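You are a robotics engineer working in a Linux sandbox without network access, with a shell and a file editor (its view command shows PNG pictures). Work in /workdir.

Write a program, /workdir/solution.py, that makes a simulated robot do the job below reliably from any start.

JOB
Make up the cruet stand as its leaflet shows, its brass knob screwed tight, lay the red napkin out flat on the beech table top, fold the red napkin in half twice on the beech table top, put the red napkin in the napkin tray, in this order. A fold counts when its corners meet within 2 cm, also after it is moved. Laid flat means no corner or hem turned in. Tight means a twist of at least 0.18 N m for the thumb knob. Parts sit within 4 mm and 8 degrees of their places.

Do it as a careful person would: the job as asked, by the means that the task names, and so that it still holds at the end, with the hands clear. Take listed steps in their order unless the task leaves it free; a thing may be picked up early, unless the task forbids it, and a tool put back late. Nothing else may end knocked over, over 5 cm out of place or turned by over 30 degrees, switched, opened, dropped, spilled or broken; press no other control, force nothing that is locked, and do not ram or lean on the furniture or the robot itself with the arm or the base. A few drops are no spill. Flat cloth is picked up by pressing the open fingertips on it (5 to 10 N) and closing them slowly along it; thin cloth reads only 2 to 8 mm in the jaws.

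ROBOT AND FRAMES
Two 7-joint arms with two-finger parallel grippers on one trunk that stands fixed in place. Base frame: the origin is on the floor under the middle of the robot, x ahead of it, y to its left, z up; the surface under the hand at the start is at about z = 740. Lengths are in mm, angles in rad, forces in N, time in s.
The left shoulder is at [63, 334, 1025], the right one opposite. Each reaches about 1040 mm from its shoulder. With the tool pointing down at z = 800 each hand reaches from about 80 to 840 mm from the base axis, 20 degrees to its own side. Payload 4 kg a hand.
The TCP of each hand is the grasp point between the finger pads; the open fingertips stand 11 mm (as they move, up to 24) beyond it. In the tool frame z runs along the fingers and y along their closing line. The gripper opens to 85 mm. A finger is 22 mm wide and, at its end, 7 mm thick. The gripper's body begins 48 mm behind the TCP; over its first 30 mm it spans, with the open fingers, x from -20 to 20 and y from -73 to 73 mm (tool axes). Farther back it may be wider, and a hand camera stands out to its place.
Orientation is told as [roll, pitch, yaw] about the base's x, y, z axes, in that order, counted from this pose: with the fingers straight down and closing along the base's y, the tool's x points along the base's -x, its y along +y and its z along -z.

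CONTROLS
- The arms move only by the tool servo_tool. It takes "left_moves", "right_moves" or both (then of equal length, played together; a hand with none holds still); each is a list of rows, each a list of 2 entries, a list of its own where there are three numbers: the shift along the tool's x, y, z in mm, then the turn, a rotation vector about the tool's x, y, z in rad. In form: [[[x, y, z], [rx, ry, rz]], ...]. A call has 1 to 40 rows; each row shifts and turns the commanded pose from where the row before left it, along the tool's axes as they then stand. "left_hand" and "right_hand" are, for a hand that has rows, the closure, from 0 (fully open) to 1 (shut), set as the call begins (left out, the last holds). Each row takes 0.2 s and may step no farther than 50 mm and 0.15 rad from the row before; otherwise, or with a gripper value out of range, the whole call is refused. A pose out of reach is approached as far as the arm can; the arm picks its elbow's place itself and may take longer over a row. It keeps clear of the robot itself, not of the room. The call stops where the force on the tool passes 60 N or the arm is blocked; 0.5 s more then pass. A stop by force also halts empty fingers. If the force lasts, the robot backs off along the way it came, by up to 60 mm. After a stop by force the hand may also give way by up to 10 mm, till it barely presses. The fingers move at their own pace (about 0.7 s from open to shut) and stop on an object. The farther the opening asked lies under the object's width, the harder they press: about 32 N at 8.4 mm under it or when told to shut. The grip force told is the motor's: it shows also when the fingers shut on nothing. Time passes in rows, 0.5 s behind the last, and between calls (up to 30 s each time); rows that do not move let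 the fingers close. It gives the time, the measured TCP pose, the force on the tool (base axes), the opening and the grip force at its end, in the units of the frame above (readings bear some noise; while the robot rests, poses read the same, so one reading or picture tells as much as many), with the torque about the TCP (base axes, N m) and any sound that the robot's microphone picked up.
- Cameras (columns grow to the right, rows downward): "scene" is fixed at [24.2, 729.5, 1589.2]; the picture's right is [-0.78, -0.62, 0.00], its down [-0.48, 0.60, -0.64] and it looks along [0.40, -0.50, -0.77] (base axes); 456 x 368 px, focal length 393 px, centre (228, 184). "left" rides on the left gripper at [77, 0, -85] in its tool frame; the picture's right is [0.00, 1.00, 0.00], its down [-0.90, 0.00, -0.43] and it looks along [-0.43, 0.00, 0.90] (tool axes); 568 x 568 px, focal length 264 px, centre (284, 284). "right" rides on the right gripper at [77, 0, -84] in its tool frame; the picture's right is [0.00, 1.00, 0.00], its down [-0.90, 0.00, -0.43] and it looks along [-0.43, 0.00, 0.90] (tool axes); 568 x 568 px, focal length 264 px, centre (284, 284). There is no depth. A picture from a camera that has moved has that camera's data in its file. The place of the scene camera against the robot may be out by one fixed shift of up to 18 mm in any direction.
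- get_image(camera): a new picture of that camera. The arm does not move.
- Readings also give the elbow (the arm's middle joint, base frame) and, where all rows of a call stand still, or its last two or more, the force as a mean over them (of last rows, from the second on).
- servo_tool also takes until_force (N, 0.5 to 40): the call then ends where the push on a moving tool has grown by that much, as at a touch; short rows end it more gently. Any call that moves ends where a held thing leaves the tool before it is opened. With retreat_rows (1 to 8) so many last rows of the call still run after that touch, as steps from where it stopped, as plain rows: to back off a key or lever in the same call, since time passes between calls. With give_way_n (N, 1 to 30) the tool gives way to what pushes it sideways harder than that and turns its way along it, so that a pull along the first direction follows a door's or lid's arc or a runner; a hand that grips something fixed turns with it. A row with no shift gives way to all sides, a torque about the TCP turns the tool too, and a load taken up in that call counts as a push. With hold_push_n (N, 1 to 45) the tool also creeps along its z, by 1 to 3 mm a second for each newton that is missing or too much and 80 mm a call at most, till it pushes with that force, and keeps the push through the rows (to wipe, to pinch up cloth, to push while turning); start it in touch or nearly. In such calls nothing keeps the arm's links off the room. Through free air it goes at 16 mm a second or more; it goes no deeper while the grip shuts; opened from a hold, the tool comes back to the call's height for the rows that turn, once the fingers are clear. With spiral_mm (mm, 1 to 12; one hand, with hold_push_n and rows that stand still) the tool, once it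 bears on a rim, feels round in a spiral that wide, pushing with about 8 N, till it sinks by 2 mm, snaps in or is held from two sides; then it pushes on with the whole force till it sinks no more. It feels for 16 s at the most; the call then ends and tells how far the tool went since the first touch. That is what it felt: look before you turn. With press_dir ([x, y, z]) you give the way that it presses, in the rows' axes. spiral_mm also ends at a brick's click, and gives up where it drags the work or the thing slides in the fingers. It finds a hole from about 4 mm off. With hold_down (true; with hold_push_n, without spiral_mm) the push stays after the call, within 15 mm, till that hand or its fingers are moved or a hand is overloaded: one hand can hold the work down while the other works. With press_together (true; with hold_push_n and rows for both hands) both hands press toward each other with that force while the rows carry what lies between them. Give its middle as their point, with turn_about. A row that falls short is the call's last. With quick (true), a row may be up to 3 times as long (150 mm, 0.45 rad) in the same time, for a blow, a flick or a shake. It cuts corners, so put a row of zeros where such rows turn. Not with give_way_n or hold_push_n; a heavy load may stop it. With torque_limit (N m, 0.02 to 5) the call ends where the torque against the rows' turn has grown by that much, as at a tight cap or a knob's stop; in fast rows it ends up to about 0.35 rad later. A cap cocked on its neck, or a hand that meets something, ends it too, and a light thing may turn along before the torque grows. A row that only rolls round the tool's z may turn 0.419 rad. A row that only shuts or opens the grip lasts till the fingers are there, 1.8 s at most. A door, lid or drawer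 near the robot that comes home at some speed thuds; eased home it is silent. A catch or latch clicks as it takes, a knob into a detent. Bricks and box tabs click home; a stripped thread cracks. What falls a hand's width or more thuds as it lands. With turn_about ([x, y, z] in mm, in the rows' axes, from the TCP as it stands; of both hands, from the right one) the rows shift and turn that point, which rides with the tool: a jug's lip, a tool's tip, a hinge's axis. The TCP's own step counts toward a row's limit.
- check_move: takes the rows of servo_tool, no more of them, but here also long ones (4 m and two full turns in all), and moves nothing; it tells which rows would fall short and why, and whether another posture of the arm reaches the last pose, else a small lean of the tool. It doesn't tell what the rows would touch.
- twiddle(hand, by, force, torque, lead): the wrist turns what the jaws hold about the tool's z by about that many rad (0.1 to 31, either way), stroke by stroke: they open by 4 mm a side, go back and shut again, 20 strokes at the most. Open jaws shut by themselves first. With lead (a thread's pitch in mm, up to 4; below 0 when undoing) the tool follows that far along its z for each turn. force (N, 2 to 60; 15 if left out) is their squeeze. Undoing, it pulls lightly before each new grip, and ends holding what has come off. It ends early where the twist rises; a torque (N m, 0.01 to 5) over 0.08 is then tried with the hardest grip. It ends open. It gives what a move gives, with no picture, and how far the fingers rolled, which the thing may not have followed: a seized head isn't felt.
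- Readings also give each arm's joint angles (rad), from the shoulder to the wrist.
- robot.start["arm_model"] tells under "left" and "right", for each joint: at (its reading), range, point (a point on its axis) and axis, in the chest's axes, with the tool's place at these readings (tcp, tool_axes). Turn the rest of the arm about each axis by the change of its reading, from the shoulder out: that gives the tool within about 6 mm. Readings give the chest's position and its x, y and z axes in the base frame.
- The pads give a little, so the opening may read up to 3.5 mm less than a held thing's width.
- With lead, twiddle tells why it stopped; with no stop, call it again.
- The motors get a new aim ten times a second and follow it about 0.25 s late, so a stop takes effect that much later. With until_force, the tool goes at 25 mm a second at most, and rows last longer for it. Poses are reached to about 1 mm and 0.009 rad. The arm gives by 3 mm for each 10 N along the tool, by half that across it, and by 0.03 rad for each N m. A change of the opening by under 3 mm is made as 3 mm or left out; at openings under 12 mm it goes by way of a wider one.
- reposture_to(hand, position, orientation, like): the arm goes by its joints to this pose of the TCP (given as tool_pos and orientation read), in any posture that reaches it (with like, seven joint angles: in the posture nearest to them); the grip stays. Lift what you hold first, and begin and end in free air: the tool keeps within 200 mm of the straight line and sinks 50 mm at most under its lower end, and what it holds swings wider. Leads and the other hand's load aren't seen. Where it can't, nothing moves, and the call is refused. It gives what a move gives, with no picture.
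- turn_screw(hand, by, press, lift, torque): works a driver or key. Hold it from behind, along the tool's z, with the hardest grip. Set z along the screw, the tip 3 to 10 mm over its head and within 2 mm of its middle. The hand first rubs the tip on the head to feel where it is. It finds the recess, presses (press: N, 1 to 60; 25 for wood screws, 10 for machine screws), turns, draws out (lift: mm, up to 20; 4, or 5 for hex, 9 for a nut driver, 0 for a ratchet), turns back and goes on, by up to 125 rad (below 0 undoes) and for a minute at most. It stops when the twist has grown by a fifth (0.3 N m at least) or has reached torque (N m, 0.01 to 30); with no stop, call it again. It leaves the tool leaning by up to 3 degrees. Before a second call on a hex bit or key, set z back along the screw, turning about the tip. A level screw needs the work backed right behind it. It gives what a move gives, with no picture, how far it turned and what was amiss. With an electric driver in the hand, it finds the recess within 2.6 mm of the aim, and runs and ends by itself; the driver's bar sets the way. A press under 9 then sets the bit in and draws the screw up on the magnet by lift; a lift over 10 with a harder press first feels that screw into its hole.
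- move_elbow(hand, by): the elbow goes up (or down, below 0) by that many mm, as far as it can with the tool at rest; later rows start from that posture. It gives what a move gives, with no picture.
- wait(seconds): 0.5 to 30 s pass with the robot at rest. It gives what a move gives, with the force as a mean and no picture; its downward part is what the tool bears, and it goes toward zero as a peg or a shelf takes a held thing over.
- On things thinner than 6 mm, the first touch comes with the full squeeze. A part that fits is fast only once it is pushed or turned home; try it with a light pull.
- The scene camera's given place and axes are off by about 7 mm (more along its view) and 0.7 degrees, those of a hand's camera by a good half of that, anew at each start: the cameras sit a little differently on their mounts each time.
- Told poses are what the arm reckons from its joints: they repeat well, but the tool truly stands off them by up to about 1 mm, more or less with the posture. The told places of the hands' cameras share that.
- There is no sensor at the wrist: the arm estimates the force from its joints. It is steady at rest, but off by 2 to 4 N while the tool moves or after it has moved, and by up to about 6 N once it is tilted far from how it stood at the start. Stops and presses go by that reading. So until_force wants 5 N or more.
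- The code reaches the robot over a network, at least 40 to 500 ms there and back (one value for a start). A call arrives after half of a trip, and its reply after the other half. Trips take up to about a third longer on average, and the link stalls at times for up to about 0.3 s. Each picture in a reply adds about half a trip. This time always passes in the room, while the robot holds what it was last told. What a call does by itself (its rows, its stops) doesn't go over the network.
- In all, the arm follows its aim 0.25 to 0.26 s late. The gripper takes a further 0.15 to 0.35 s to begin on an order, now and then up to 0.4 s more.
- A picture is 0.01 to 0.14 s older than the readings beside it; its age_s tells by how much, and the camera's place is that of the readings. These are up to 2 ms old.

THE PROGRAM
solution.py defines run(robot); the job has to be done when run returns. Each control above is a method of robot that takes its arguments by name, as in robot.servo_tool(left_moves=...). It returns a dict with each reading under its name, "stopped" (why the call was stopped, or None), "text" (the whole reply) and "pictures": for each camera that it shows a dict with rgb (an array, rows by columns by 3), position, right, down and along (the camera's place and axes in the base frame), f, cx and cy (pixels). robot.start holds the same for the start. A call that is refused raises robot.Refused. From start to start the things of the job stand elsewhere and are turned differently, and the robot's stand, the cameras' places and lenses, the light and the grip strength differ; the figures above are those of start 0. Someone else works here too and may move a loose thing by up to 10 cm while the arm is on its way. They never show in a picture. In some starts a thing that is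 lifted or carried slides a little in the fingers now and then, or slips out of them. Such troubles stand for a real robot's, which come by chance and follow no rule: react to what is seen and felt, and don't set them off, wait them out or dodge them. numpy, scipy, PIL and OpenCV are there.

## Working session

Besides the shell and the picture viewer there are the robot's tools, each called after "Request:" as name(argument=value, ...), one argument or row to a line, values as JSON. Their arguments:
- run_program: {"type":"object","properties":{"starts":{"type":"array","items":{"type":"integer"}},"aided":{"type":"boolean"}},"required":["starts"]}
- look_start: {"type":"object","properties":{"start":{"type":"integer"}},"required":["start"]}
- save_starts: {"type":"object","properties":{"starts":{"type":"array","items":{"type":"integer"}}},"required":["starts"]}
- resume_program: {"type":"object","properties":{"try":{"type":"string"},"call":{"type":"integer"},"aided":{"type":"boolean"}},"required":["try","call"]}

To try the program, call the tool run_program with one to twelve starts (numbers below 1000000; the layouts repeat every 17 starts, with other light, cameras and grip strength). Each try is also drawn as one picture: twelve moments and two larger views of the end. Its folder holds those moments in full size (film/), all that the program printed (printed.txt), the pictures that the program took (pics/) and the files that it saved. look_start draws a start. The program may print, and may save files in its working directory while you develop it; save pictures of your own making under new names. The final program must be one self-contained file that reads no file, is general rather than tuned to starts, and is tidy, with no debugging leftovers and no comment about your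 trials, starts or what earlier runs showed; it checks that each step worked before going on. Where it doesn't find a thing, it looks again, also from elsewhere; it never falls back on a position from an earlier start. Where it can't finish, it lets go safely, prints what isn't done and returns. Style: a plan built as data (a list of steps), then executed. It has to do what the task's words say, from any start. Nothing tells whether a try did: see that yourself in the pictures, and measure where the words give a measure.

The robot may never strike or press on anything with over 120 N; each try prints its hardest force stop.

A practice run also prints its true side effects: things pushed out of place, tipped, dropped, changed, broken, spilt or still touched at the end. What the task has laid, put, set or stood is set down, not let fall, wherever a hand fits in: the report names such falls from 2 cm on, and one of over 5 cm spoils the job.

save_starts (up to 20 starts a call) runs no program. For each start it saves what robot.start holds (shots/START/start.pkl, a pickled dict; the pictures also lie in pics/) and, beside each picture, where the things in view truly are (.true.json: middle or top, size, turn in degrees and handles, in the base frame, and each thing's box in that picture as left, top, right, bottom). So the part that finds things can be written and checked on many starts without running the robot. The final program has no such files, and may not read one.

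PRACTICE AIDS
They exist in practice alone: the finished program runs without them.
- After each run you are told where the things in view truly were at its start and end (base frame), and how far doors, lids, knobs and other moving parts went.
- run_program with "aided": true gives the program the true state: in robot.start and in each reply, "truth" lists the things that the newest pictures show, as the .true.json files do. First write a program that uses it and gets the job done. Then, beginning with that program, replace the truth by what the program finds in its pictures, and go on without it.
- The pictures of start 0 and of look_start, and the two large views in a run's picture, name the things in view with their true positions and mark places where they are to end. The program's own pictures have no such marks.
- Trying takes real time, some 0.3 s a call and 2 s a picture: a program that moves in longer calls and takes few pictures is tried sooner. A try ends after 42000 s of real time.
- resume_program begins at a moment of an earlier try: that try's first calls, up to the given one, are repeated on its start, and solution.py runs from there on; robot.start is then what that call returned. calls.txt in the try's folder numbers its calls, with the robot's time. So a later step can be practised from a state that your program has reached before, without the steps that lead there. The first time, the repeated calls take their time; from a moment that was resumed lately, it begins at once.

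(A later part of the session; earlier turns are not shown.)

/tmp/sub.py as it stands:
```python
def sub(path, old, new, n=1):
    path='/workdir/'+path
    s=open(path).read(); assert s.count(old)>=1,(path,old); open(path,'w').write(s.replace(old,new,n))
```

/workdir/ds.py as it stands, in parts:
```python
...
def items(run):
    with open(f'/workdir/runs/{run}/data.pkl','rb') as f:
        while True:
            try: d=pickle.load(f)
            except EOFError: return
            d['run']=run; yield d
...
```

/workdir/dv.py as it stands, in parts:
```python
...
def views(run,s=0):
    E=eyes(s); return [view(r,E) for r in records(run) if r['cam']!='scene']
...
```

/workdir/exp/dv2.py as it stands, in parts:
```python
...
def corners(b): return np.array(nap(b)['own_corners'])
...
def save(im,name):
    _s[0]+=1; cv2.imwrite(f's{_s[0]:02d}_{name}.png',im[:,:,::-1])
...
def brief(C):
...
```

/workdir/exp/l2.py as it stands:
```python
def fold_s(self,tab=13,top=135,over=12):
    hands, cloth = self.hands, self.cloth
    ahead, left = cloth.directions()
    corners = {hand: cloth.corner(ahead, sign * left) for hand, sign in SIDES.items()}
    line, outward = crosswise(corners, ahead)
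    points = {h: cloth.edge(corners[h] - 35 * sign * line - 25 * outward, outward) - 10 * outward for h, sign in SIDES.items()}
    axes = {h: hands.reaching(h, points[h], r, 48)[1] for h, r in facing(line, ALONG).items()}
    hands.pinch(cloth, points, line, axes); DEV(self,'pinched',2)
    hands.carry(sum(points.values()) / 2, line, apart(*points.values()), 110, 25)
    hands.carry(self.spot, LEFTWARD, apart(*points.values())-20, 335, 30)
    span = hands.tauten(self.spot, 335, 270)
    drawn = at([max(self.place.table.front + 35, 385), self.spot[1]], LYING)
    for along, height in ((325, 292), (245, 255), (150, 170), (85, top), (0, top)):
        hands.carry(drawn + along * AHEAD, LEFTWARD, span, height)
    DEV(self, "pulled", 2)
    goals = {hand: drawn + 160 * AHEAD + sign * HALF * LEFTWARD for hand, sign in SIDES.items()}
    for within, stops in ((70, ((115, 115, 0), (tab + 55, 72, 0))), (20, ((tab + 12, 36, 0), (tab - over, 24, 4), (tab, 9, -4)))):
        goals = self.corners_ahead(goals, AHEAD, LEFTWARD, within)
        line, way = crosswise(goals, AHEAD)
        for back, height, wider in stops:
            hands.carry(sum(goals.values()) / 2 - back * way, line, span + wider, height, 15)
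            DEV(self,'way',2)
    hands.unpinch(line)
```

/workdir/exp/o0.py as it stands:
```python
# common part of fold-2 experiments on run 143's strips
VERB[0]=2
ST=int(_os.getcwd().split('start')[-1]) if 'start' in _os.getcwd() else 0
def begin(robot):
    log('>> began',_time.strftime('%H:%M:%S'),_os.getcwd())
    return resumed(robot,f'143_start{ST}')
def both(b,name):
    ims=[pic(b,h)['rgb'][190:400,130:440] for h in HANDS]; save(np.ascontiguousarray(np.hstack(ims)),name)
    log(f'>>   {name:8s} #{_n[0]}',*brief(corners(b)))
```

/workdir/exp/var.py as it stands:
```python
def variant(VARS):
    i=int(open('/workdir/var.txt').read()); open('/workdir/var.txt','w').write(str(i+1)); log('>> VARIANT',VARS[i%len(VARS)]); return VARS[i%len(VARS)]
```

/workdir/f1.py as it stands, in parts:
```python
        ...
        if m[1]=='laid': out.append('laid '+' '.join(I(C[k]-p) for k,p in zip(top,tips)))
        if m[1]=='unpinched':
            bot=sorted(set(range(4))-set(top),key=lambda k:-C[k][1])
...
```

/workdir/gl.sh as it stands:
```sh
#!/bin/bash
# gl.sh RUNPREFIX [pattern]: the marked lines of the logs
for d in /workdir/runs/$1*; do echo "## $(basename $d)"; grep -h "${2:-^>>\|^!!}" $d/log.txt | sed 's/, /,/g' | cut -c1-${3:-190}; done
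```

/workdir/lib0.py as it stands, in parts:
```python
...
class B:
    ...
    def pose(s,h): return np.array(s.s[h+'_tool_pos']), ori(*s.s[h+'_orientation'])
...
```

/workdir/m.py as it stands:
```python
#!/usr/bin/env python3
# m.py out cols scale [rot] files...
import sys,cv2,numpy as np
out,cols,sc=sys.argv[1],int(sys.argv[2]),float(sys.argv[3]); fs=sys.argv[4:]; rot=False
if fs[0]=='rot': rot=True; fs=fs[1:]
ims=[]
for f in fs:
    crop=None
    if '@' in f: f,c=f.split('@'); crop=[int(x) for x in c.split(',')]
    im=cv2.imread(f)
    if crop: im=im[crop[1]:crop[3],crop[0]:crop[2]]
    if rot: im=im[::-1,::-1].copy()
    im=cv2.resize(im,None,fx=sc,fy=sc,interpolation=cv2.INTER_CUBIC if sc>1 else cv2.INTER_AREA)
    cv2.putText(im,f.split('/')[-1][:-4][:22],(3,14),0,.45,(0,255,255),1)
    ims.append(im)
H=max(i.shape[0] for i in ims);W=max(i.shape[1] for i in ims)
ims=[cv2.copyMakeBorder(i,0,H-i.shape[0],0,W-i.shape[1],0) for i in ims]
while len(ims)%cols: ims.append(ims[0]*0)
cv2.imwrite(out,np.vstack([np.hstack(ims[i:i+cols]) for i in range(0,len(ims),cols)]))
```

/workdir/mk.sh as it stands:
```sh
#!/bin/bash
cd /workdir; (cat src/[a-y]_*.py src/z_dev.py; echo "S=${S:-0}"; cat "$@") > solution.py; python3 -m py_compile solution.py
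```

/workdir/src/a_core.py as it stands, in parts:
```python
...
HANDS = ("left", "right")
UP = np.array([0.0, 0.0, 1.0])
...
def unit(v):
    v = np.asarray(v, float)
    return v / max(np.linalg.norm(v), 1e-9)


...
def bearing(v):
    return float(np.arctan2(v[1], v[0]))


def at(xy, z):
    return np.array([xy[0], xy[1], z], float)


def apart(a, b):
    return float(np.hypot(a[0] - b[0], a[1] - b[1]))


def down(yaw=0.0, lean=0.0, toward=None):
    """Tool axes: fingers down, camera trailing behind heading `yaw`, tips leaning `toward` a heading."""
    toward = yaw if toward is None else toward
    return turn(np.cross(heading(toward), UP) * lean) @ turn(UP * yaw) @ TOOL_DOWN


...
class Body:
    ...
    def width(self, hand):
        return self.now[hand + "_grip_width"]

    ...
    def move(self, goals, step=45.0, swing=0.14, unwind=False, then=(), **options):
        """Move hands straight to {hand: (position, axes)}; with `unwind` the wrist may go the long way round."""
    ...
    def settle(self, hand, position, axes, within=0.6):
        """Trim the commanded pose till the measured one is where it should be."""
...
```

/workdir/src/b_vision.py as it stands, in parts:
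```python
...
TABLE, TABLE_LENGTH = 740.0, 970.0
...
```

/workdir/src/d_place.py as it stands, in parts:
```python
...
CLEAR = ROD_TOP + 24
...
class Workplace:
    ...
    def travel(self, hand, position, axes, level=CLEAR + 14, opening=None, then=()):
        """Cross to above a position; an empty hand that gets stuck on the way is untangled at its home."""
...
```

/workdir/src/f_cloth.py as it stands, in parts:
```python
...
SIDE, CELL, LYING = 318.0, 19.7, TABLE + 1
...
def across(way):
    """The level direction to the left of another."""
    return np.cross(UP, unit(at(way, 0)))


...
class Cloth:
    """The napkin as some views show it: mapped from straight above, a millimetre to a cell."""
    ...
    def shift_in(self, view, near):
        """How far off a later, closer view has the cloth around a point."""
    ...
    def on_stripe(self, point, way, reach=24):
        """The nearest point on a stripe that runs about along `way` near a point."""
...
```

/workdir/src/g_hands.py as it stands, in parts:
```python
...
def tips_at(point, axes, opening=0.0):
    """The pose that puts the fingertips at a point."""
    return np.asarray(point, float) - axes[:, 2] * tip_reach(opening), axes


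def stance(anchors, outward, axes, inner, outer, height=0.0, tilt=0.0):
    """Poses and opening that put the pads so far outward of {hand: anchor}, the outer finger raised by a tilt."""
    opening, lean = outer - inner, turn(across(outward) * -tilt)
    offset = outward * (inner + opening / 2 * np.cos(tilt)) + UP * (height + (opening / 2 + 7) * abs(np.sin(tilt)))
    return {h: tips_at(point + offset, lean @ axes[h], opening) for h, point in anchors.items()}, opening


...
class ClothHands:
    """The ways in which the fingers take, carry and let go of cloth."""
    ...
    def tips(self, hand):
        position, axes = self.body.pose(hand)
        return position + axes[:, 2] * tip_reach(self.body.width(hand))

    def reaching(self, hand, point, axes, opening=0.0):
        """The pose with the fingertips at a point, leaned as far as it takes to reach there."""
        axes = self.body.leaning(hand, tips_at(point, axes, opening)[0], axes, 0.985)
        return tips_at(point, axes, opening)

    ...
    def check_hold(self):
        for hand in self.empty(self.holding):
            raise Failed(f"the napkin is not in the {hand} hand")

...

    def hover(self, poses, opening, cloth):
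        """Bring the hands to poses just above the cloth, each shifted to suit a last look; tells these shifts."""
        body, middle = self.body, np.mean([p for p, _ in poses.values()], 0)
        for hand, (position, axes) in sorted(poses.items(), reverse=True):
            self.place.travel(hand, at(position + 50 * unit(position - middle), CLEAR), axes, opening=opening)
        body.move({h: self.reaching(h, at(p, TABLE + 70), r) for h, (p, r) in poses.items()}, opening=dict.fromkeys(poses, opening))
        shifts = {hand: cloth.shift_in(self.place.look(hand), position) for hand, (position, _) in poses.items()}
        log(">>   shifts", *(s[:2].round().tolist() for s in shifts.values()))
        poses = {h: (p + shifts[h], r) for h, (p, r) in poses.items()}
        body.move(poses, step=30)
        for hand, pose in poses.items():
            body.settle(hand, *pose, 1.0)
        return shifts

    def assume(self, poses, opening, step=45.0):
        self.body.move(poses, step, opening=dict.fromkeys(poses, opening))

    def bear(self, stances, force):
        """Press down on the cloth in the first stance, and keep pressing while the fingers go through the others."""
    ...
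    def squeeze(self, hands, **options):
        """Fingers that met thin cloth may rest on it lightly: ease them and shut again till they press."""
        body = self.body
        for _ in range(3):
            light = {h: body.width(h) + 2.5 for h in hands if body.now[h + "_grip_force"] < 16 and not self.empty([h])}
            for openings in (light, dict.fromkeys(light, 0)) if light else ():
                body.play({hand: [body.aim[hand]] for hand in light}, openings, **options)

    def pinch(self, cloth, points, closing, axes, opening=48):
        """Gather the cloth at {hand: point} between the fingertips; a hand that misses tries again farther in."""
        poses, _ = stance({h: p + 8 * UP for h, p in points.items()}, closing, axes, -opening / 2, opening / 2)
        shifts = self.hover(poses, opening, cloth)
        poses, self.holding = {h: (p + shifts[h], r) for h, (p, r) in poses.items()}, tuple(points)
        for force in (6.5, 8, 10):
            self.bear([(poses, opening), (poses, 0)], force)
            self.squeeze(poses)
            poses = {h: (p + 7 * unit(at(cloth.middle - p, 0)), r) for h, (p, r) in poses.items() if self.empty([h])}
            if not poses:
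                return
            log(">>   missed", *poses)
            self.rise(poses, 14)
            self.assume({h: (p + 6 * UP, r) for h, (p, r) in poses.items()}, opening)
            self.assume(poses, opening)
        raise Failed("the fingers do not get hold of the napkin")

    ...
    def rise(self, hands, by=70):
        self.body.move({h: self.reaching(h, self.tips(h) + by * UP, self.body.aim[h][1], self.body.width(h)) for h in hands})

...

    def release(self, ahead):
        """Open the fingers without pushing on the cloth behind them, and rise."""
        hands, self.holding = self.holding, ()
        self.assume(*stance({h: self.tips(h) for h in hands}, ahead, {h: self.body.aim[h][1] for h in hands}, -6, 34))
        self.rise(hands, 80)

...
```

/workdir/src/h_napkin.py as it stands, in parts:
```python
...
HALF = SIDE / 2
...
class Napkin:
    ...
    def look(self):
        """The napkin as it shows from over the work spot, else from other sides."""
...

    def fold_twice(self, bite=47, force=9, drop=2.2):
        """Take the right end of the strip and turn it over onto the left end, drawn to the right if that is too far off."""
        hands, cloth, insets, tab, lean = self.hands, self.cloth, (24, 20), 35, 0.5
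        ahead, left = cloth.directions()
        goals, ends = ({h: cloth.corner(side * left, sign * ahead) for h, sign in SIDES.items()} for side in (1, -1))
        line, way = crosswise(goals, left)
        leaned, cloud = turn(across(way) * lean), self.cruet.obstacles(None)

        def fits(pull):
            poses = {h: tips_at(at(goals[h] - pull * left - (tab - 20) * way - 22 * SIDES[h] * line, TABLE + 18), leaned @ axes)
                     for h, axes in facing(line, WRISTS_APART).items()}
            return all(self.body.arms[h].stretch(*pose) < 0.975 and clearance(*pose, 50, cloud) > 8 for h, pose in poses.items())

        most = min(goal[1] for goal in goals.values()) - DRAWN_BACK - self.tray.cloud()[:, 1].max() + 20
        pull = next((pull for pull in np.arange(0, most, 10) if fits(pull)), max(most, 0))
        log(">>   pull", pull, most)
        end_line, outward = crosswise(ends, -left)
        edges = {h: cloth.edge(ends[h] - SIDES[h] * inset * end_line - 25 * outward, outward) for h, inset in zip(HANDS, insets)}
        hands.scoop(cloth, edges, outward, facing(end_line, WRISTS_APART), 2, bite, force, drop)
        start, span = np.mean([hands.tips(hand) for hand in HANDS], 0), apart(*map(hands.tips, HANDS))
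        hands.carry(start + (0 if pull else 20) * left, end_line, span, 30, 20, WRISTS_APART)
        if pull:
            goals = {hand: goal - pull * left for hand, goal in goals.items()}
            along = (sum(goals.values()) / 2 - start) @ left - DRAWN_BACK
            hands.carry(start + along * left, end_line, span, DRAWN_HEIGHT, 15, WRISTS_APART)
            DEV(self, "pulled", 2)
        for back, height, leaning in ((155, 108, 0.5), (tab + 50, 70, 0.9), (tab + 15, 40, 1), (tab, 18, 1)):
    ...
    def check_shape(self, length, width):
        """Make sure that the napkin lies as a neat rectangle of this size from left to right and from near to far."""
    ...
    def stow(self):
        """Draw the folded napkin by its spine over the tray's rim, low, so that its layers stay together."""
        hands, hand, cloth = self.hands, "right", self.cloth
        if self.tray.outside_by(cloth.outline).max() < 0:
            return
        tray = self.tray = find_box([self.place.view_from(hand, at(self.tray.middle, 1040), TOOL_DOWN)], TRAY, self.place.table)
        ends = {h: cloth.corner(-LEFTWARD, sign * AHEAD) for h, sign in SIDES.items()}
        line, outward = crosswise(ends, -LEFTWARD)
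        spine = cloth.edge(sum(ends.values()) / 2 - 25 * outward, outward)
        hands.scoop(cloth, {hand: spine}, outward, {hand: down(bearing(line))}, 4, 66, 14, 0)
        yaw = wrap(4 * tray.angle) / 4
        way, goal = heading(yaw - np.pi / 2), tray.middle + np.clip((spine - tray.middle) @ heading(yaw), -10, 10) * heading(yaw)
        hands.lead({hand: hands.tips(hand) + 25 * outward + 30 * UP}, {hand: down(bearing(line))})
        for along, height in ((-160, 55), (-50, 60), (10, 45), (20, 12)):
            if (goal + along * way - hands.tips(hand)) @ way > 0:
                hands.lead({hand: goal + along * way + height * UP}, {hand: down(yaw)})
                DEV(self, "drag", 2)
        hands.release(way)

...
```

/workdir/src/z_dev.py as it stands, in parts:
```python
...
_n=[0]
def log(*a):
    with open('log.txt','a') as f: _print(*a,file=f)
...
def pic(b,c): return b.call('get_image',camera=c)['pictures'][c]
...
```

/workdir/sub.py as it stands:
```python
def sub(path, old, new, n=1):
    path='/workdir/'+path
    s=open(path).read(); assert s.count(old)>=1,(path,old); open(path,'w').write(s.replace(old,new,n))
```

```bash
cd /workdir; sed -i "s/if m\[1\]=='unpinched':/if m[1]=='unpinched' and len(goals):/" f1.py; python3 f1.py 143; python3 m.py v/a.png 5 0.75 $(ls runs/143*/s*_strip.png)
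```

```text
68 top[3, 2] pin 6,16,-1 6,-13,-2 w2.1,2.1 taut230 6,4,-17 5,-11,-14 laid 8,14,-7 5,-13,-9 | bot-goal -1,1,0 -2,-4,0 | top-goal -7,1,1 -7,-1,1 gw 308
69 top[3, 2] pin 10,12,-1 13,-13,-1 w2.2,1.9 taut229 9,5,-15 14,-2,-16 laid 11,13,-5 16,-11,-9 | bot-goal -1,9,-1 2,1,0 | top-goal -3,1,3 3,-3,0 gw 308
70 top[1, 0] pin 5,15,-1 17,-13,-1 w1.9,1.9 taut230 5,10,-13 17,-5,-15 laid 6,13,-7 16,-15,-6 | bot-goal 8,-7,2 -7,-9,0 | top-goal -7,0,2 2,0,1 gw 315
71 miss top[3, 2] pin 9,13,-2 19,-15,-1 w2.0,2.0 taut228 9,5,-16 19,-5,-17 laid 9,15,-3 18,-16,-6 | bot-goal 0,14,0 4,-7,0 | top-goal -4,10,5 9,-6,0 gw 296
72 top[1, 0] pin 22,16,-1 16,-11,-2 w2.0,1.6 taut228 22,10,-12 18,-11,-1 laid 22,14,-9 18,-9,-5 | bot-goal 3,-1,0 -2,1,0 | top-goal 11,-5,1 9,5,0 gw 319
72 top[3, 0] pin 0,2,-3 9,-13,-1 w1.6,2.0 taut237 -20,13,-20 10,-8,-14 laid -14,33,-7 8,-17,-1 | bot-goal 8,1,0 11,-10,0 | top-goal -22,-10,0 -7,-15,0 gw 306
74 top[0, 3] pin 8,10,3 -1,-2,-2 w1.6,2.0 taut230 7,12,-12 4,7,-11 laid 6,11,2 1,0,-6 | bot-goal 3,-11,0 1,-10,-1 | top-goal 1,-37,4 -14,13,1 gw 315
74 miss top[3, 2] pin 9,0,0 10,-13,-1 w2.0,2.0 taut229 8,0,0 9,-2,-17 laid 9,-1,0 13,-12,-8 | bot-goal 4,-4,0 -8,-6,0 | top-goal -17,-42,0 1,-1,2 gw 315
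75 top[3, 2] pin 4,12,-3 7,-13,-2 w2.0,2.0 taut229 4,6,-17 8,-4,-17 laid 6,14,-5 9,-13,-9 | bot-goal -3,-2,0 -6,-7,-1 | top-goal -8,-1,4 -5,-5,0 gw 314
79 top[0, 3] pin 14,15,-1 14,-14,-1 w1.9,1.9 taut232 15,12,-12 14,-2,-16 laid 12,17,-1 16,-13,-5 | bot-goal -2,3,-1 1,0,0 | top-goal -1,8,0 0,5,10 gw 315
```

View /workdir/v/a.png

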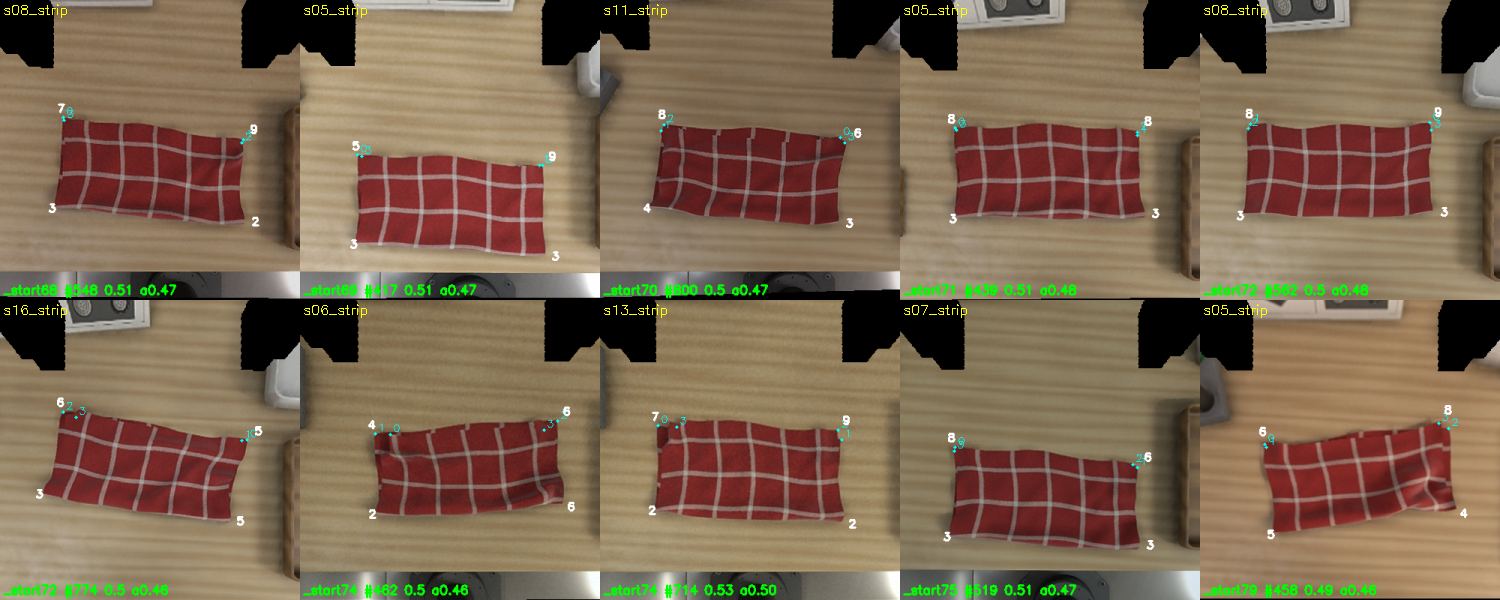

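```bash
cd /workdir; for r in 145_start69 143_start71 144_start72; do n=$(grep -n ' scooped ' runs/$r/log.txt | head -1 | cut -d: -f1); sed -n "$((n-15)),$((n))p" runs/$r/log.txt | grep servo | sed -E 's/ q\[[^]]*\]//g; s/, /,/g' | cut -c1-200; echo; done
```

```text
#9 962.5 servo L3 [510.5,-46.3,773.8] [-0.04,-0.06,-3.1] F[0,1,-1] w52.2 g0.0 R3 [404.9,-48.2,773.2] [0.04,-0.12,0.03] F[0,-2,0] w52.2 g0.1  [4s] 
#10 963.5 servo L1 [510.2,-45.0,772.5] [-0.04,-0.06,-3.1] F[0,0,0] w52.2 g0.0  [1s] 
#11 964.4 servo R1 [405.6,-46.8,772.2] [0.04,-0.12,0.03] F[0,-2,-1] w52.2 g0.0  [1s] 
#12 966.5 servo L7 [509.4,-46.2,761.5] [-0.03,-0.06,-3.11] F[-1,2,9] w52.9 g2.2 R7 [405.6,-47.1,762.0] [0.03,-0.11,0.03] F[-3,-3,9] w52.9 g1.7  [7s] 
#13 967.8 servo L3 [510.8,-44.4,763.7] [-0.03,-0.07,-3.11] F[-1,-3,10] w42.5 g2.2 R3 [406.0,-45.8,763.9] [0.04,-0.12,0.03] F[-2,-6,10] w42.9 g3.2  [6s] 
#14 969.1 servo L3 [511.2,-37.4,765.1] [-0.05,-0.07,-3.1] F[0,-5,8] w30.7 g3.2 R3 [405.0,-37.8,765.5] [0.06,-0.12,0.02] F[0,-7,9] w31.8 g3.2  [6s] 
#15 970.4 servo L3 [511.1,-32.8,765.4] [-0.07,-0.07,-3.1] F[0,-8,10] w21.5 g3.6 R3 [404.2,-33.5,766.0] [0.08,-0.12,0.03] F[1,-4,8] w22.6 g2.8  [5s] 
#16 971.5 servo L1 [510.3,-23.5,765.6] [-0.02,-0.08,-3.1] F[2,-2,6] w21.1 g0.1 R1 [403.1,-29.2,767.3] [0.0,-0.12,0.04] F[1,-2,1] w21.8 g0.1  [4s] 
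#17 972.5 servo L1 [509.2,-28.1,766.5] [-0.0,-0.08,-3.1] F[1,0,1] w21.1 g0.6 R1 [404.4,-31.9,771.1] [0.01,-0.12,0.03] F[0,0,1] w21.8 g0.1 stopped in row 1 (right hand): the held thing left the tool; t
#18 973.4 servo L1 [510.5,-29.4,769.5] [0.0,-0.07,-3.1] F[1,0,-1] w21.1 g0.1 R1 [404.5,-32.0,770.9] [-0.0,-0.12,0.04] F[0,-1,1] w21.8 g0.1  [3s] 
#19 975.4 servo L3 [510.3,-25.5,769.7] [0.0,-0.07,-3.1] F[0,-1,-1] w13.7 g5.1 R3 [404.1,-27.2,770.5] [-0.0,-0.12,0.04] F[0,-2,0] w12.9 g0.0  [7s] 
#20 977.3 servo L3 [509.9,-20.4,769.9] [0.0,-0.07,-3.1] F[1,0,-1] w10.4 g40.8 R3 [404.0,-22.7,771.2] [-0.0,-0.12,0.04] F[0,-1,1] w4.1 g9.1  [7s] 
#21 978.7 servo R1 [403.9,-22.6,770.7] [-0.0,-0.12,0.04] F[-1,-1,0] w6.3 g0.4  [5s] 
#22 980.0 servo R1 [404.2,-22.5,771.4] [0.0,-0.12,0.04] F[0,-2,2] w3.0 g43.4  [5s] 

#446 951.8 servo L3 [519.3,-11.9,772.6] [-0.03,-0.07,-3.09] F[0,1,0] w51.9 g0.0 R3 [415.3,-16.1,771.8] [0.04,-0.11,0.05] F[2,3,0] w52.5 g0.2  [3s] 
#447 952.6 servo R1 [416.9,-17.3,772.2] [0.04,-0.13,0.04] F[2,1,0] w52.5 g0.0  [3s] 
#448 953.5 servo R1 [415.9,-16.3,772.8] [0.04,-0.12,0.05] F[1,1,0] w52.5 g0.1  [2s] 
#449 955.5 servo L7 [518.4,-12.1,761.9] [-0.03,-0.07,-3.09] F[-3,2,10] w52.8 g2.5 R7 [417.1,-15.7,762.3] [0.03,-0.12,0.05] F[1,0,9] w52.8 g2.8  [11s] 
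#450 956.7 servo L3 [519.2,-11.0,763.9] [-0.03,-0.07,-3.09] F[-2,-3,10] w42.3 g2.4 R3 [417.3,-16.1,764.1] [0.04,-0.12,0.05] F[3,-4,9] w42.9 g4.0  [8s] 
#451 957.9 servo L3 [519.5,-3.4,765.1] [-0.05,-0.06,-3.09] F[0,-5,10] w31.3 g3.6 R3 [415.2,-5.8,765.4] [0.06,-0.13,0.04] F[3,-6,12] w31.9 g3.7  [9s] 
#452 959.1 servo L3 [519.3,1.9,765.9] [-0.07,-0.07,-3.08] F[0,-5,10] w22.0 g2.8 R3 [414.7,-2.8,766.1] [0.08,-0.11,0.05] F[3,-5,11] w22.3 g2.7  [7s] 
#453 960.0 servo L1 [518.2,10.3,765.9] [-0.02,-0.08,-3.08] F[1,-1,4] w21.2 g0.0 R1 [412.6,1.8,766.7] [0.01,-0.12,0.06] F[2,2,0] w22.0 g0.0  [6s] 
#454 960.9 servo L1 [517.5,5.3,767.6] [-0.0,-0.08,-3.09] F[0,0,0] w21.2 g0.1 R1 [414.4,-0.3,770.6] [-0.0,-0.12,0.05] F[1,1,1] w22.0 g0.2 stopped in row 1 (right hand): the held thing left the tool; th
#455 961.7 servo L1 [518.5,4.6,770.5] [0.0,-0.07,-3.09] F[0,0,-1] w21.2 g0.0 R1 [414.3,-0.4,770.5] [-0.0,-0.12,0.05] F[1,1,1] w22.0 g0.0  [5s] 
#456 963.9 servo L4 [518.4,9.1,770.1] [0.0,-0.07,-3.09] F[0,1,0] w10.7 g35.2 R4 [414.1,3.9,771.5] [-0.0,-0.12,0.06] F[1,0,0] w12.8 g0.0  [10s] 
#457 965.9 servo L3 [517.8,13.7,770.4] [0.0,-0.07,-3.09] F[0,1,0] w11.3 g34.7 R3 [414.3,8.1,771.0] [-0.0,-0.12,0.06] F[2,0,0] w1.7 g42.2  [12s] 

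#9 1129.4 servo L3 [534.3,-45.5,770.8] [-0.04,-0.07,3.14] F[0,-1,0] w52.4 g0.0 R3 [427.4,-43.6,772.3] [0.04,-0.12,-0.01] F[-1,0,-1] w52.4 g0.0  [1s] 
#10 1130.2 servo L1 [535.5,-47.0,772.6] [-0.04,-0.07,3.14] F[-1,-1,-1] w52.4 g0.2  [1s] 
#11 1132.2 servo L7 [534.2,-46.9,762.0] [-0.03,-0.06,3.14] F[-2,0,9] w53.3 g2.2 R7 [428.7,-43.6,761.7] [0.03,-0.12,-0.01] F[-2,-2,10] w53.3 g2.3  [4s] 
#12 1133.4 servo L3 [535.1,-46.9,763.9] [-0.04,-0.07,3.14] F[-2,-5,11] w43.2 g3.3 R3 [428.9,-42.2,763.7] [0.04,-0.12,-0.01] F[-2,-6,13] w43.6 g5.0  [4s] 
#13 1135.1 servo L3 [536.1,-36.7,765.2] [-0.06,-0.07,3.14] F[0,-5,8] w32.4 g3.3 R3 [426.5,-33.1,765.3] [0.06,-0.12,-0.01] F[0,-6,10] w32.4 g3.7  [6s] 
#14 1136.3 servo L3 [535.2,-32.4,766.0] [-0.08,-0.06,-3.14] F[0,-5,7] w20.9 g3.2 R3 [426.3,-30.0,766.0] [0.08,-0.12,-0.02] F[0,-6,10] w21.2 g2.9  [4s] 
#15 1137.3 servo L1 [535.2,-25.5,765.8] [-0.02,-0.08,-3.14] F[0,-1,4] w20.3 g0.1 R1 [425.4,-24.7,766.5] [0.01,-0.12,-0.0] F[0,0,0] w20.3 g0.1  [3s] 
#16 1138.2 servo L1 [534.6,-30.0,767.2] [0.0,-0.08,3.13] F[0,0,-1] w20.0 g0.0 R1 [427.0,-27.5,770.3] [0.0,-0.12,-0.01] F[-1,1,0] w20.3 g0.1  [3s] 
#17 1139.0 servo L1 [535.0,-30.8,770.3] [-0.0,-0.07,3.14] F[-1,0,-2] w20.0 g0.3 R1 [426.8,-27.3,770.2] [0.0,-0.12,-0.01] F[-1,1,-1] w20.3 g0.0  [3s] 
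#18 1140.4 servo L4 [535.6,-26.1,769.7] [-0.0,-0.07,3.14] F[0,-1,-1] w12.4 g0.3 R4 [426.6,-23.6,770.4] [-0.0,-0.12,-0.01] F[0,0,-2] w12.1 g0.1  [4s] 
#19 1142.3 servo L4 [534.9,-21.9,770.3] [-0.0,-0.07,3.14] F[-2,-1,-1] w3.6 g6.8 R4 [426.2,-19.0,770.8] [-0.0,-0.12,-0.01] F[1,1,0] w2.3 g34.8  [8s] 
#20 1143.6 servo L1 [534.9,-21.9,770.3] [-0.0,-0.07,3.14] F[-1,-1,-1] w6.8 g0.1  [6s] 
#21 1144.8 servo L1 [534.9,-21.9,770.3] [-0.0,-0.07,3.14] F[-2,-1,-1] w2.9 g30.3  [5s] 
```

```bash
cd /workdir; cat >> exp/o0.py <<'E'
def zoom(b,name,hands=('left',)):
    ims=[cv2.resize(pic(b,h)['rgb'][250:400,209:359],(300,300),interpolation=cv2.INTER_CUBIC) for h in hands]
    save(np.clip(np.hstack(ims).astype(np.float32)**0.8*3.6,0,255).astype(np.uint8),name)
    log(f'>>   {name:8s} #{_n[0]}',*brief(corners(b)),[b.width(h) for h in HANDS])
E
cat > exp/o2.py <<'E'
V=variant([dict(bite=47,force=9,drop=2.2),dict(bite=42,force=6,drop=2.2),dict(bite=36,force=6,drop=2.2)])
def scoop(self, cloth, edges, outward, axes, layers, bite, force=7, drop=1.5):
    body, edges = self.body, {h: at(p, TABLE + 7 + 2 * layers) for h, p in edges.items()}
    def pinning(opening):
        return stance(edges, outward, axes, -bite, opening - bite, tilt=-drop / (opening + 7))
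    for hand, shift in self.hover(*pinning(bite + 5), cloth).items():
        edges[hand] += shift
    global DEV
    D=DEV; DEV=lambda o,tag,*a: zoom(body,'z'+tag)
    self.bear([pinning(opening) for opening in np.linspace(bite + 5, bite-25, 4)], force)
    DEV=D
    heights={h:body.pose(h)[0][2]+4.5 for h in edges}
    for _ in range(4):
        if max(abs(z - body.pose(h)[0][2]) for h, z in heights.items()) > 0.7:
            body.move({h: (body.aim[h][0] + UP*(z - body.pose(h)[0][2]), None) for h, z in heights.items()})
    zoom(body,'zlift')
    for opening in (13, 0) if bite>42 else (0,):
        body.move({h: (body.aim[h][0] - (body.width(h)-max(opening,3))/2 * outward, None) for h in edges}, 1.5, opening=dict.fromkeys(edges, opening))
        zoom(body,f'z{opening}')
    self.squeeze(edges); zoom(body,'zsq')
    raise SystemExit
ClothHands.scoop=scoop
def run(robot):
    nk,b=begin(robot)
    nk.check_shape(SIDE,HALF); nk.fold_twice(**V)
E
echo 0 > var.txt; ./mk.sh exp/dv2.py exp/var.py exp/o0.py exp/o2.py
```

```text
(no output)
```

Request:
resume_program(
  try="143_start69",
  call=416,
  aided=true,
)

```text
start 69: the program ran to its end; ended at 981 s after 29 calls; force stops 0; side effects: tt napkin is still touched; picture: runs/146_start69/film.png
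truly, at the start (base frame, mm): cruet stand middle [659.0, 187.0, 803.0], turned -142.0 degrees; handle post middle [492.0, 449.0, 796.0], turned -94.0 degrees; salt shaker middle [414.0, 209.0, 778.0], turned 176.0 degrees; pepper shaker middle [530.0, 344.0, 778.0], turned -1.0 degrees; sesame oil cruet middle [402.0, 363.0, 784.0], turned -102.0 degrees; rice vinegar cruet middle [408.0, 119.0, 784.0], turned 19.0 degrees; thumb knob middle [589.0, 456.0, 751.0], turned 152.0 degrees; red napkin middle [741.0, -240.0, 770.0], its own corners [[677.0, -126.0, 759.0], [661.0, -313.0, 756.0], [822.0, -345.0, 757.0], [815.0, -165.0, 757.0]], 33% lying open; beech table top top [698.0, 50.0, 740.0], turned -90.0 degrees; napkin tray top [508.0, -270.0, 745.0], turned -90.0 degrees; napkin tray middle [508.0, -270.0, 754.0], turned -90.0 degrees; peg board middle [462.0, 451.0, 755.0], turned -94.0 degrees; linen basket middle [740.0, -241.0, 758.0], turned -89.0 degrees
truly, at the end (base frame, mm): cruet stand middle [661.0, 445.0, 803.0], turned -142.0 degrees; handle post middle [660.0, 445.0, 810.0], turned -98.0 degrees; salt shaker middle [668.0, 500.0, 790.0], turned 71.0 degrees; pepper shaker middle [605.0, 452.0, 790.0], turned -11.0 degrees; sesame oil cruet middle [716.0, 438.0, 796.0], turned 79.0 degrees; rice vinegar cruet middle [654.0, 390.0, 796.0], turned 101.0 degrees; thumb knob middle [661.0, 445.0, 865.0], turned 121.0 degrees; red napkin middle [468.0, 96.0, 745.0], its own corners [[552.0, 252.0, 741.0], [522.0, -26.0, 748.0], [530.0, -27.0, 749.0], [551.0, 243.0, 745.0]], 44% lying open; beech table top top [698.0, 50.0, 740.0], turned -90.0 degrees; napkin tray top [508.0, -270.0, 745.0], turned -90.0 degrees; napkin tray middle [508.0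, -270.0, 754.0], turned -90.0 degrees; linen basket middle [739.0, -241.0, 758.0], turned -88.0 degrees; leaflet middle [898.0, 199.0, 873.0], turned -91.0 degrees
```

Request:
resume_program(
  try="143_start69",
  call=416,
  aided=true,
)

```text
start 69: the program ran to its end; ended at 977 s after 25 calls; force stops 0; side effects: tt napkin is still touched; picture: runs/147_start69/film.png
truly, at the start (base frame, mm): cruet stand middle [659.0, 187.0, 803.0], turned -142.0 degrees; handle post middle [492.0, 449.0, 796.0], turned -94.0 degrees; salt shaker middle [414.0, 209.0, 778.0], turned 176.0 degrees; pepper shaker middle [530.0, 344.0, 778.0], turned -1.0 degrees; sesame oil cruet middle [402.0, 363.0, 784.0], turned -102.0 degrees; rice vinegar cruet middle [408.0, 119.0, 784.0], turned 19.0 degrees; thumb knob middle [589.0, 456.0, 751.0], turned 152.0 degrees; red napkin middle [741.0, -240.0, 770.0], its own corners [[677.0, -126.0, 759.0], [661.0, -313.0, 756.0], [822.0, -345.0, 757.0], [815.0, -165.0, 757.0]], 33% lying open; beech table top top [698.0, 50.0, 740.0], turned -90.0 degrees; napkin tray top [508.0, -270.0, 745.0], turned -90.0 degrees; napkin tray middle [508.0, -270.0, 754.0], turned -90.0 degrees; peg board middle [462.0, 451.0, 755.0], turned -94.0 degrees; linen basket middle [740.0, -241.0, 758.0], turned -89.0 degrees
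truly, at the end (base frame, mm): cruet stand middle [661.0, 445.0, 803.0], turned -142.0 degrees; handle post middle [660.0, 445.0, 810.0], turned -98.0 degrees; salt shaker middle [668.0, 500.0, 790.0], turned 71.0 degrees; pepper shaker middle [605.0, 452.0, 790.0], turned -11.0 degrees; sesame oil cruet middle [716.0, 438.0, 796.0], turned 79.0 degrees; rice vinegar cruet middle [654.0, 390.0, 796.0], turned 101.0 degrees; thumb knob middle [661.0, 445.0, 865.0], turned 121.0 degrees; red napkin middle [467.0, 100.0, 744.0], its own corners [[553.0, 254.0, 741.0], [531.0, -27.0, 741.0], [532.0, -26.0, 746.0], [550.0, 247.0, 744.0]], 46% lying open; beech table top top [698.0, 50.0, 740.0], turned -90.0 degrees; napkin tray top [508.0, -270.0, 745.0], turned -90.0 degrees; napkin tray middle [508.0, -270.0, 754.0], turned -90.0 degrees; linen basket middle [739.0, -241.0, 758.0], turned -88.0 degrees; leaflet middle [898.0, 199.0, 873.0], turned -91.0 degrees
```

Request:
resume_program(
  try="143_start72",
  call=561,
  aided=true,
)

```text
start 72: the program ran to its end; ended at 1144 s after 27 calls; force stops 0; side effects: tt napkin is still touched; picture: runs/148_start72/film.png
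truly, at the start (base frame, mm): cruet stand middle [565.0, 253.0, 803.0], turned -69.0 degrees; handle post middle [419.0, 491.0, 796.0], turned -93.0 degrees; salt shaker middle [400.0, 207.0, 778.0], turned 45.0 degrees; pepper shaker middle [279.0, 488.0, 778.0], turned 118.0 degrees; sesame oil cruet middle [468.0, 397.0, 784.0], turned -160.0 degrees; rice vinegar cruet middle [373.0, 306.0, 784.0], turned 91.0 degrees; thumb knob middle [346.0, 537.0, 756.0], turned 165.0 degrees; red napkin middle [661.0, -243.0, 770.0], its own corners [[610.0, -124.0, 759.0], [573.0, -307.0, 756.0], [730.0, -357.0, 757.0], [742.0, -178.0, 757.0]], 32% lying open; beech table top top [598.0, 50.0, 740.0], turned -90.0 degrees; napkin tray top [408.0, -270.0, 745.0], turned -90.0 degrees; peg board middle [389.0, 492.0, 755.0], turned -93.0 degrees; napkin tray middle [408.0, -270.0, 754.0], turned -90.0 degrees; leaflet middle [800.0, 292.0, 873.0], turned -86.0 degrees; linen basket middle [659.0, -244.0, 758.0], turned -95.0 degrees
truly, at the end (base frame, mm): cruet stand middle [567.0, 444.0, 803.0], turned -69.0 degrees; handle post middle [566.0, 445.0, 810.0], turned -69.0 degrees; salt shaker middle [515.0, 466.0, 790.0], turned 31.0 degrees; pepper shaker middle [544.0, 393.0, 790.0], turned -159.0 degrees; sesame oil cruet middle [588.0, 496.0, 796.0], turned 88.0 degrees; rice vinegar cruet middle [617.0, 421.0, 796.0], turned -119.0 degrees; thumb knob middle [567.0, 444.0, 865.0], turned 163.0 degrees; red napkin middle [473.0, 97.0, 744.0], its own corners [[551.0, -32.0, 765.0], [555.0, 246.0, 742.0], [547.0, 250.0, 741.0], [540.0, -29.0, 741.0]], 45% lying open; beech table top top [598.0, 50.0, 740.0], turned -90.0 degrees; napkin tray middle [408.0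, -270.0, 754.0], turned -90.0 degrees; linen basket middle [658.0, -243.0, 758.0], turned -95.0 degrees; leaflet middle [800.0, 292.0, 873.0], turned -86.0 degrees
```

```bash
cd /workdir; for r in 146 147 148; do ./gl.sh $r '>>   z\|VARI' 130; done; python3 - <<'E'
import cv2,glob,numpy as np
rows=[]
for r in (146,147,148):
    ims=[cv2.resize(cv2.imread(f),(220,220),interpolation=cv2.INTER_AREA) for f in sorted(glob.glob(f'/workdir/runs/{r}*/s*_z*.png'))]
    ims+=[np.zeros((220,220,3),np.uint8)]*(8-len(ims)); rows.append(np.hstack(ims))
cv2.imwrite('/workdir/v/a.png',np.vstack(rows))
E
```

```text
## 146_start69
>> VARIANT {'bite': 47,'force': 9,'drop': 2.2}
>>   zw52     #12 03 [551,255,741] [-2,-7,3] 12 [532,-62,741] [1,-4,1] [52.9,52.9]
>>   zw42     #14 03 [551,253,741] [-2,-8,3] 12 [533,-63,741] [2,2,1] [42.5,42.9]
>>   zw32     #16 03 [551,253,741] [-2,-7,3] 12 [532,-53,743] [2,0,2] [30.3,31.1]
>>   zw22     #18 03 [552,252,741] [-2,-8,3] 12 [532,-45,741] [2,-1,3] [20.7,21.8]
>>   zlift    #22 03 [552,253,741] [-2,-9,3] 12 [531,-39,746] [2,-1,3] [20.4,21.1]
>>   z13      #24 03 [552,252,741] [-2,-8,3] 12 [529,-30,747] [3,0,2] [13.7,11.5]
>>   z0       #26 03 [552,252,741] [-1,-9,4] 12 [524,-26,749] [6,-1,1] [12.9,3.0]
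>>   zsq      #29 03 [552,252,741] [-1,-9,4] 12 [522,-26,748] [7,-1,1] [10.4,2.2]
## 147_start69
>> VARIANT {'bite': 42,'force': 6,'drop': 2.2}
>>   zw47     #12 03 [551,255,741] [-2,-7,3] 12 [532,-62,741] [1,-5,1] [47.7,47.7]
>>   zw37     #14 03 [552,254,741] [-2,-7,3] 12 [533,-63,741] [0,1,1] [35.5,35.9]
>>   zw27     #16 03 [552,254,741] [-2,-7,3] 12 [534,-49,741] [-1,-3,1] [25.5,25.9]
>>   zw17     #18 03 [552,254,741] [-2,-8,3] 12 [533,-44,740] [-1,-4,1] [15.9,16.3]
>>   zlift    #22 03 [552,254,741] [-2,-7,3] 21 [531,-43,744] [0,4,1] [15.5,15.9]
>>   z0       #24 03 [553,254,741] [-3,-7,3] 12 [531,-27,741] [1,1,5] [1.9,3.0]
>>   zsq      #25 03 [553,254,741] [-3,-7,3] 12 [531,-27,741] [1,1,5] [1.9,3.0]
## 148_start72
>> VARIANT {'bite': 36,'force': 6,'drop': 2.2}
>>   zw41     #12 21 [547,251,741] [8,-4,1] 30 [544,-67,741] [12,3,7] [40.9,41.6]
>>   zw31     #14 21 [547,250,741] [8,-4,1] 30 [545,-65,740] [9,1,16] [31.7,31.1]
>>   zw21     #16 21 [547,250,741] [8,-4,1] 30 [544,-50,741] [8,-3,20] [19.6,19.6]
>>   zw11     #18 21 [547,250,741] [8,-4,1] 30 [541,-40,741] [7,-3,20] [10.1,11.2]
>>   zlift    #22 21 [547,250,741] [8,-4,1] 30 [541,-38,742] [5,-1,23] [9.5,11.2]
>>   z0       #24 21 [547,250,741] [8,-4,1] 30 [541,-30,742] [9,-3,24] [3.2,8.8]
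>>   zsq      #27 21 [547,250,741] [8,-4,1] 30 [540,-29,741] [11,-3,24] [2.9,8.8]
```

View /workdir/v/a.png

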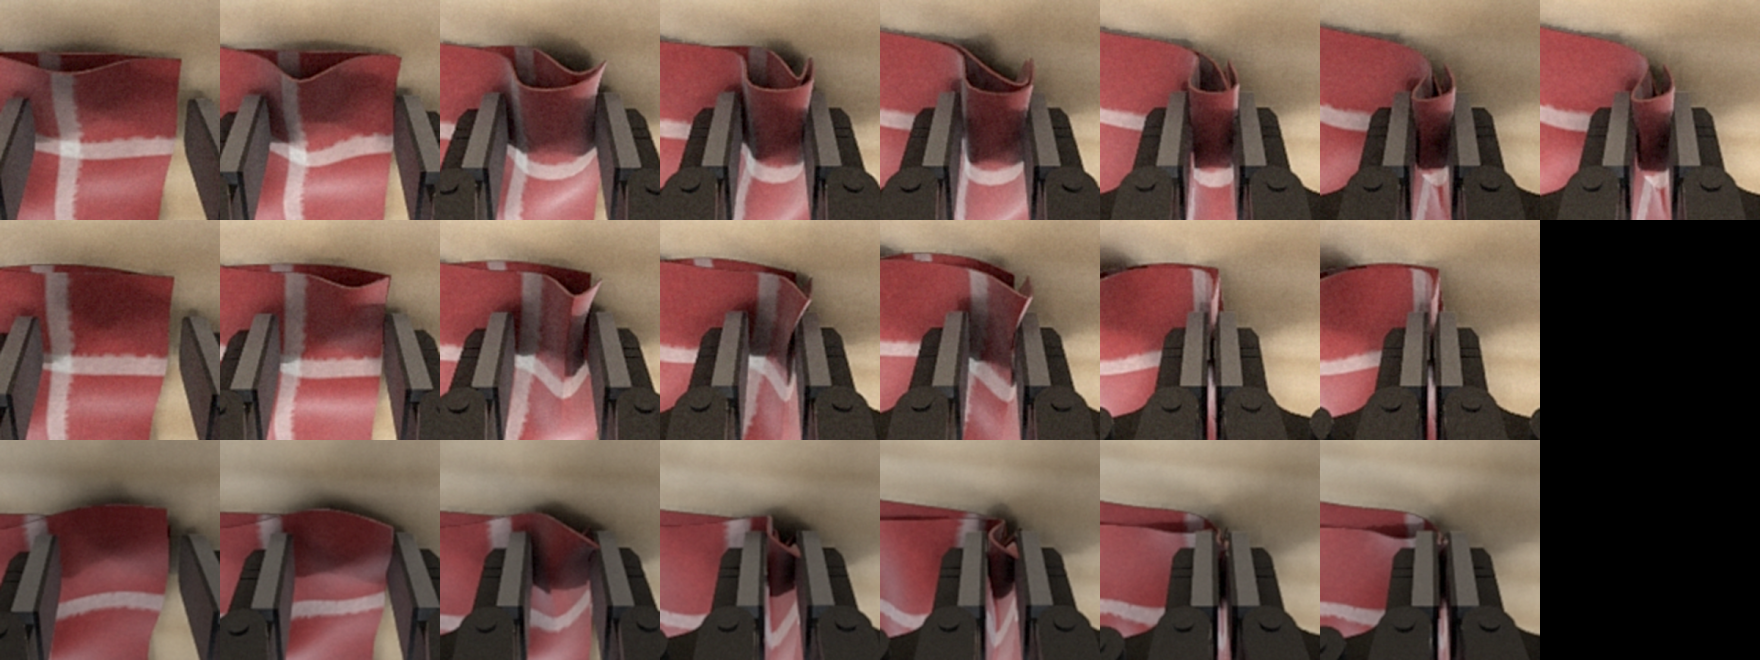

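```bash
cd /workdir; python3 - <<'E'
exec(open('/workdir/sub.py').read())
s=open('src/g_hands.py').read()
a=s.index('    def hover('); b=s.index('    def assume(')
s=s[:a]+'''    def hover(self, poses, opening):
        """Bring the hands, from their own sides, over some poses, and tell what they see from there."""
        middle = np.mean([p for p, _ in poses.values()], 0)
        for hand, (position, axes) in sorted(poses.items(), reverse=True):
            self.place.travel(hand, at(position + 50 * unit(position - middle), CLEAR), axes, opening=opening)
        self.assume({h: self.reaching(h, at(p, TABLE + 70), r) for h, (p, r) in poses.items()}, opening)
        return {hand: self.place.look(hand) for hand in poses}

    def descend(self, poses, opening):
        self.assume(poses, opening, 30)
        for hand, pose in poses.items():
            self.body.settle(hand, *pose, 1.0)

'''+s[b:]
a=s.index('    def scoop('); b=s.index('    def release(')
s=s[:a]+'''    def scoop(self, cloth, edges, outward, axes, cells, force, drop):
        """Take all layers at {hand: point of an edge}: one finger pins them on the stripe that lies so many cells in,
        and the other, set lower by a drop, pushes the edge up to it."""
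        body, pins, widest = self.body, {}, 0
        for hand, view in self.hover(*stance(edges, outward, axes, -cells * CELL - 6, 8)).items():
            edge = edges[hand] + cloth.shift_in(view, edges[hand])
            pin = Cloth([view], edge, 110).on_stripe(edge - cells * CELL * outward, across(outward), 16)
            pins[hand], widest = at(pin, TABLE + 5 * cells + 2), max(widest, apart(pin, edge) + 7)
            log(">>   bite", round(apart(pin, edge)))
        stances = [stance(pins, outward, axes, 0, w, tilt=-drop / (w + 7)) for w in np.linspace(widest, 16, 2 * cells)]
        self.descend(*stances[0])
        self.bear(stances, force)
        heights = {hand: body.pose(hand)[0][2] + 4.5 for hand in edges}
        for _ in range(4):
            lacking = {hand: height - body.pose(hand)[0][2] for hand, height in heights.items()}
            if max(map(abs, lacking.values())) > 0.7:
                body.move({hand: (body.aim[hand][0] + by * UP, None) for hand, by in lacking.items()})
        body.move({h: (body.aim[h][0] - 6.5 * outward, None) for h in edges}, 1.5, opening=dict.fromkeys(edges, 0))
        self.squeeze(edges)
        self.holding = tuple(edges)
        self.check_hold()
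        DEV(self, "scooped")

'''+s[b:]
open('src/g_hands.py','w').write(s)
sub('src/g_hands.py','''        shifts = self.hover(poses, opening, cloth)
        poses, self.holding = {h: (p + shifts[h], r) for h, (p, r) in poses.items()}, tuple(points)
''','''        views = self.hover(poses, opening)
        poses = {h: (p + cloth.shift_in(views[h], p), r) for h, (p, r) in poses.items()}
        self.descend(poses, opening)
        self.holding = tuple(points)
''')
sub('src/h_napkin.py','def fold_twice(self, bite=47, force=9, drop=2.2):','def fold_twice(self, insets=(24, 20), tab=35, lean=0.5, force=6):')
sub('src/h_napkin.py','hands, cloth, insets, tab, lean = self.hands, self.cloth, (24, 20), 35, 0.5','hands, cloth = self.hands, self.cloth')
sub('src/h_napkin.py','WRISTS_APART), 2, bite, force, drop)','WRISTS_APART), 2, force, 2.2)')
sub('src/h_napkin.py','down(bearing(line))}, 4, 66, 14, 0)','down(bearing(line))}, 3, 14, 0)')
E
cat > exp/o3.py <<'E'
V=variant([dict(insets=(24,20)),dict(insets=(42,15)),dict(insets=(42,15))])
def slip_out(self, ahead, upright, level):
    b=self.body
    held, axes = {h: self.tips(h) for h in self.holding}, {h: self.body.aim[h][1] for h in self.holding}
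    upper, self.holding = {h: r[:, 1] * np.sign(r[2, 1]) for h, r in axes.items()}, ()
    both(b,'r_down')
    for opening, by in ((12, 0), (26, 0), (26, 8)):
        self.assume({h: tips_at(held[h] + upper[h] * opening / 2 + by * ahead, axes[h], opening) for h in held}, opening, 5 if by else 45)
    both(b,f'r_open')
    for inner, height in ((-12, 8), (0, 6), (20, 4), (42, 2)):
        poses, _ = stance({h: at(p, level) for h, p in held.items()}, ahead, upright, inner, inner + 50, height)
        self.assume(poses, 50, 5)
        if inner==0: both(b,f'r_b{inner}')
    for rows in (1,6):
        self.bear([(poses,50)]*rows,8); self.rise(poses,25); both(b,f'r_pat{rows}'); self.assume(poses,50,10)
    self.rise(poses)
ClothHands.slip_out=slip_out
def run(robot):
    nk,b=begin(robot)
    nk.check_shape(SIDE,HALF); nk.fold_twice(**V); nk.check_shape(HALF,HALF)
E
cat > rs.sh <<'E'
#!/bin/bash
# rs.sh RUN... : one row of release pictures per run
cd /workdir; python3 - "$@" <<'P'
import cv2,glob,sys,numpy as np
rows=[]
for r in sys.argv[1:]:
    fs=[f for f in sorted(glob.glob(f'runs/{r}*/s??_*.png')) if '_r_' in f or 'packet' in f or 'stowed' in f]
    ims=[]
    for f in fs:
        im=cv2.imread(f)
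        if '_r_' in f: im=cv2.resize(np.vstack([im[:,:310],im[::-1,:309:-1]]),(207,280),interpolation=cv2.INTER_AREA)
        else: im=cv2.resize(im,(280,280),interpolation=cv2.INTER_AREA)
        ims.append(im)
    rows.append(np.hstack(ims))
W=max(r.shape[1] for r in rows)
cv2.imwrite('v/a.png',np.vstack([np.pad(r,((0,0),(0,W-r.shape[1]),(0,0))) for r in rows]))
P
E
chmod +x rs.sh; echo 0 > var.txt; ./mk.sh exp/dv2.py exp/var.py exp/o0.py exp/o3.py
```

```text
(no output)
```

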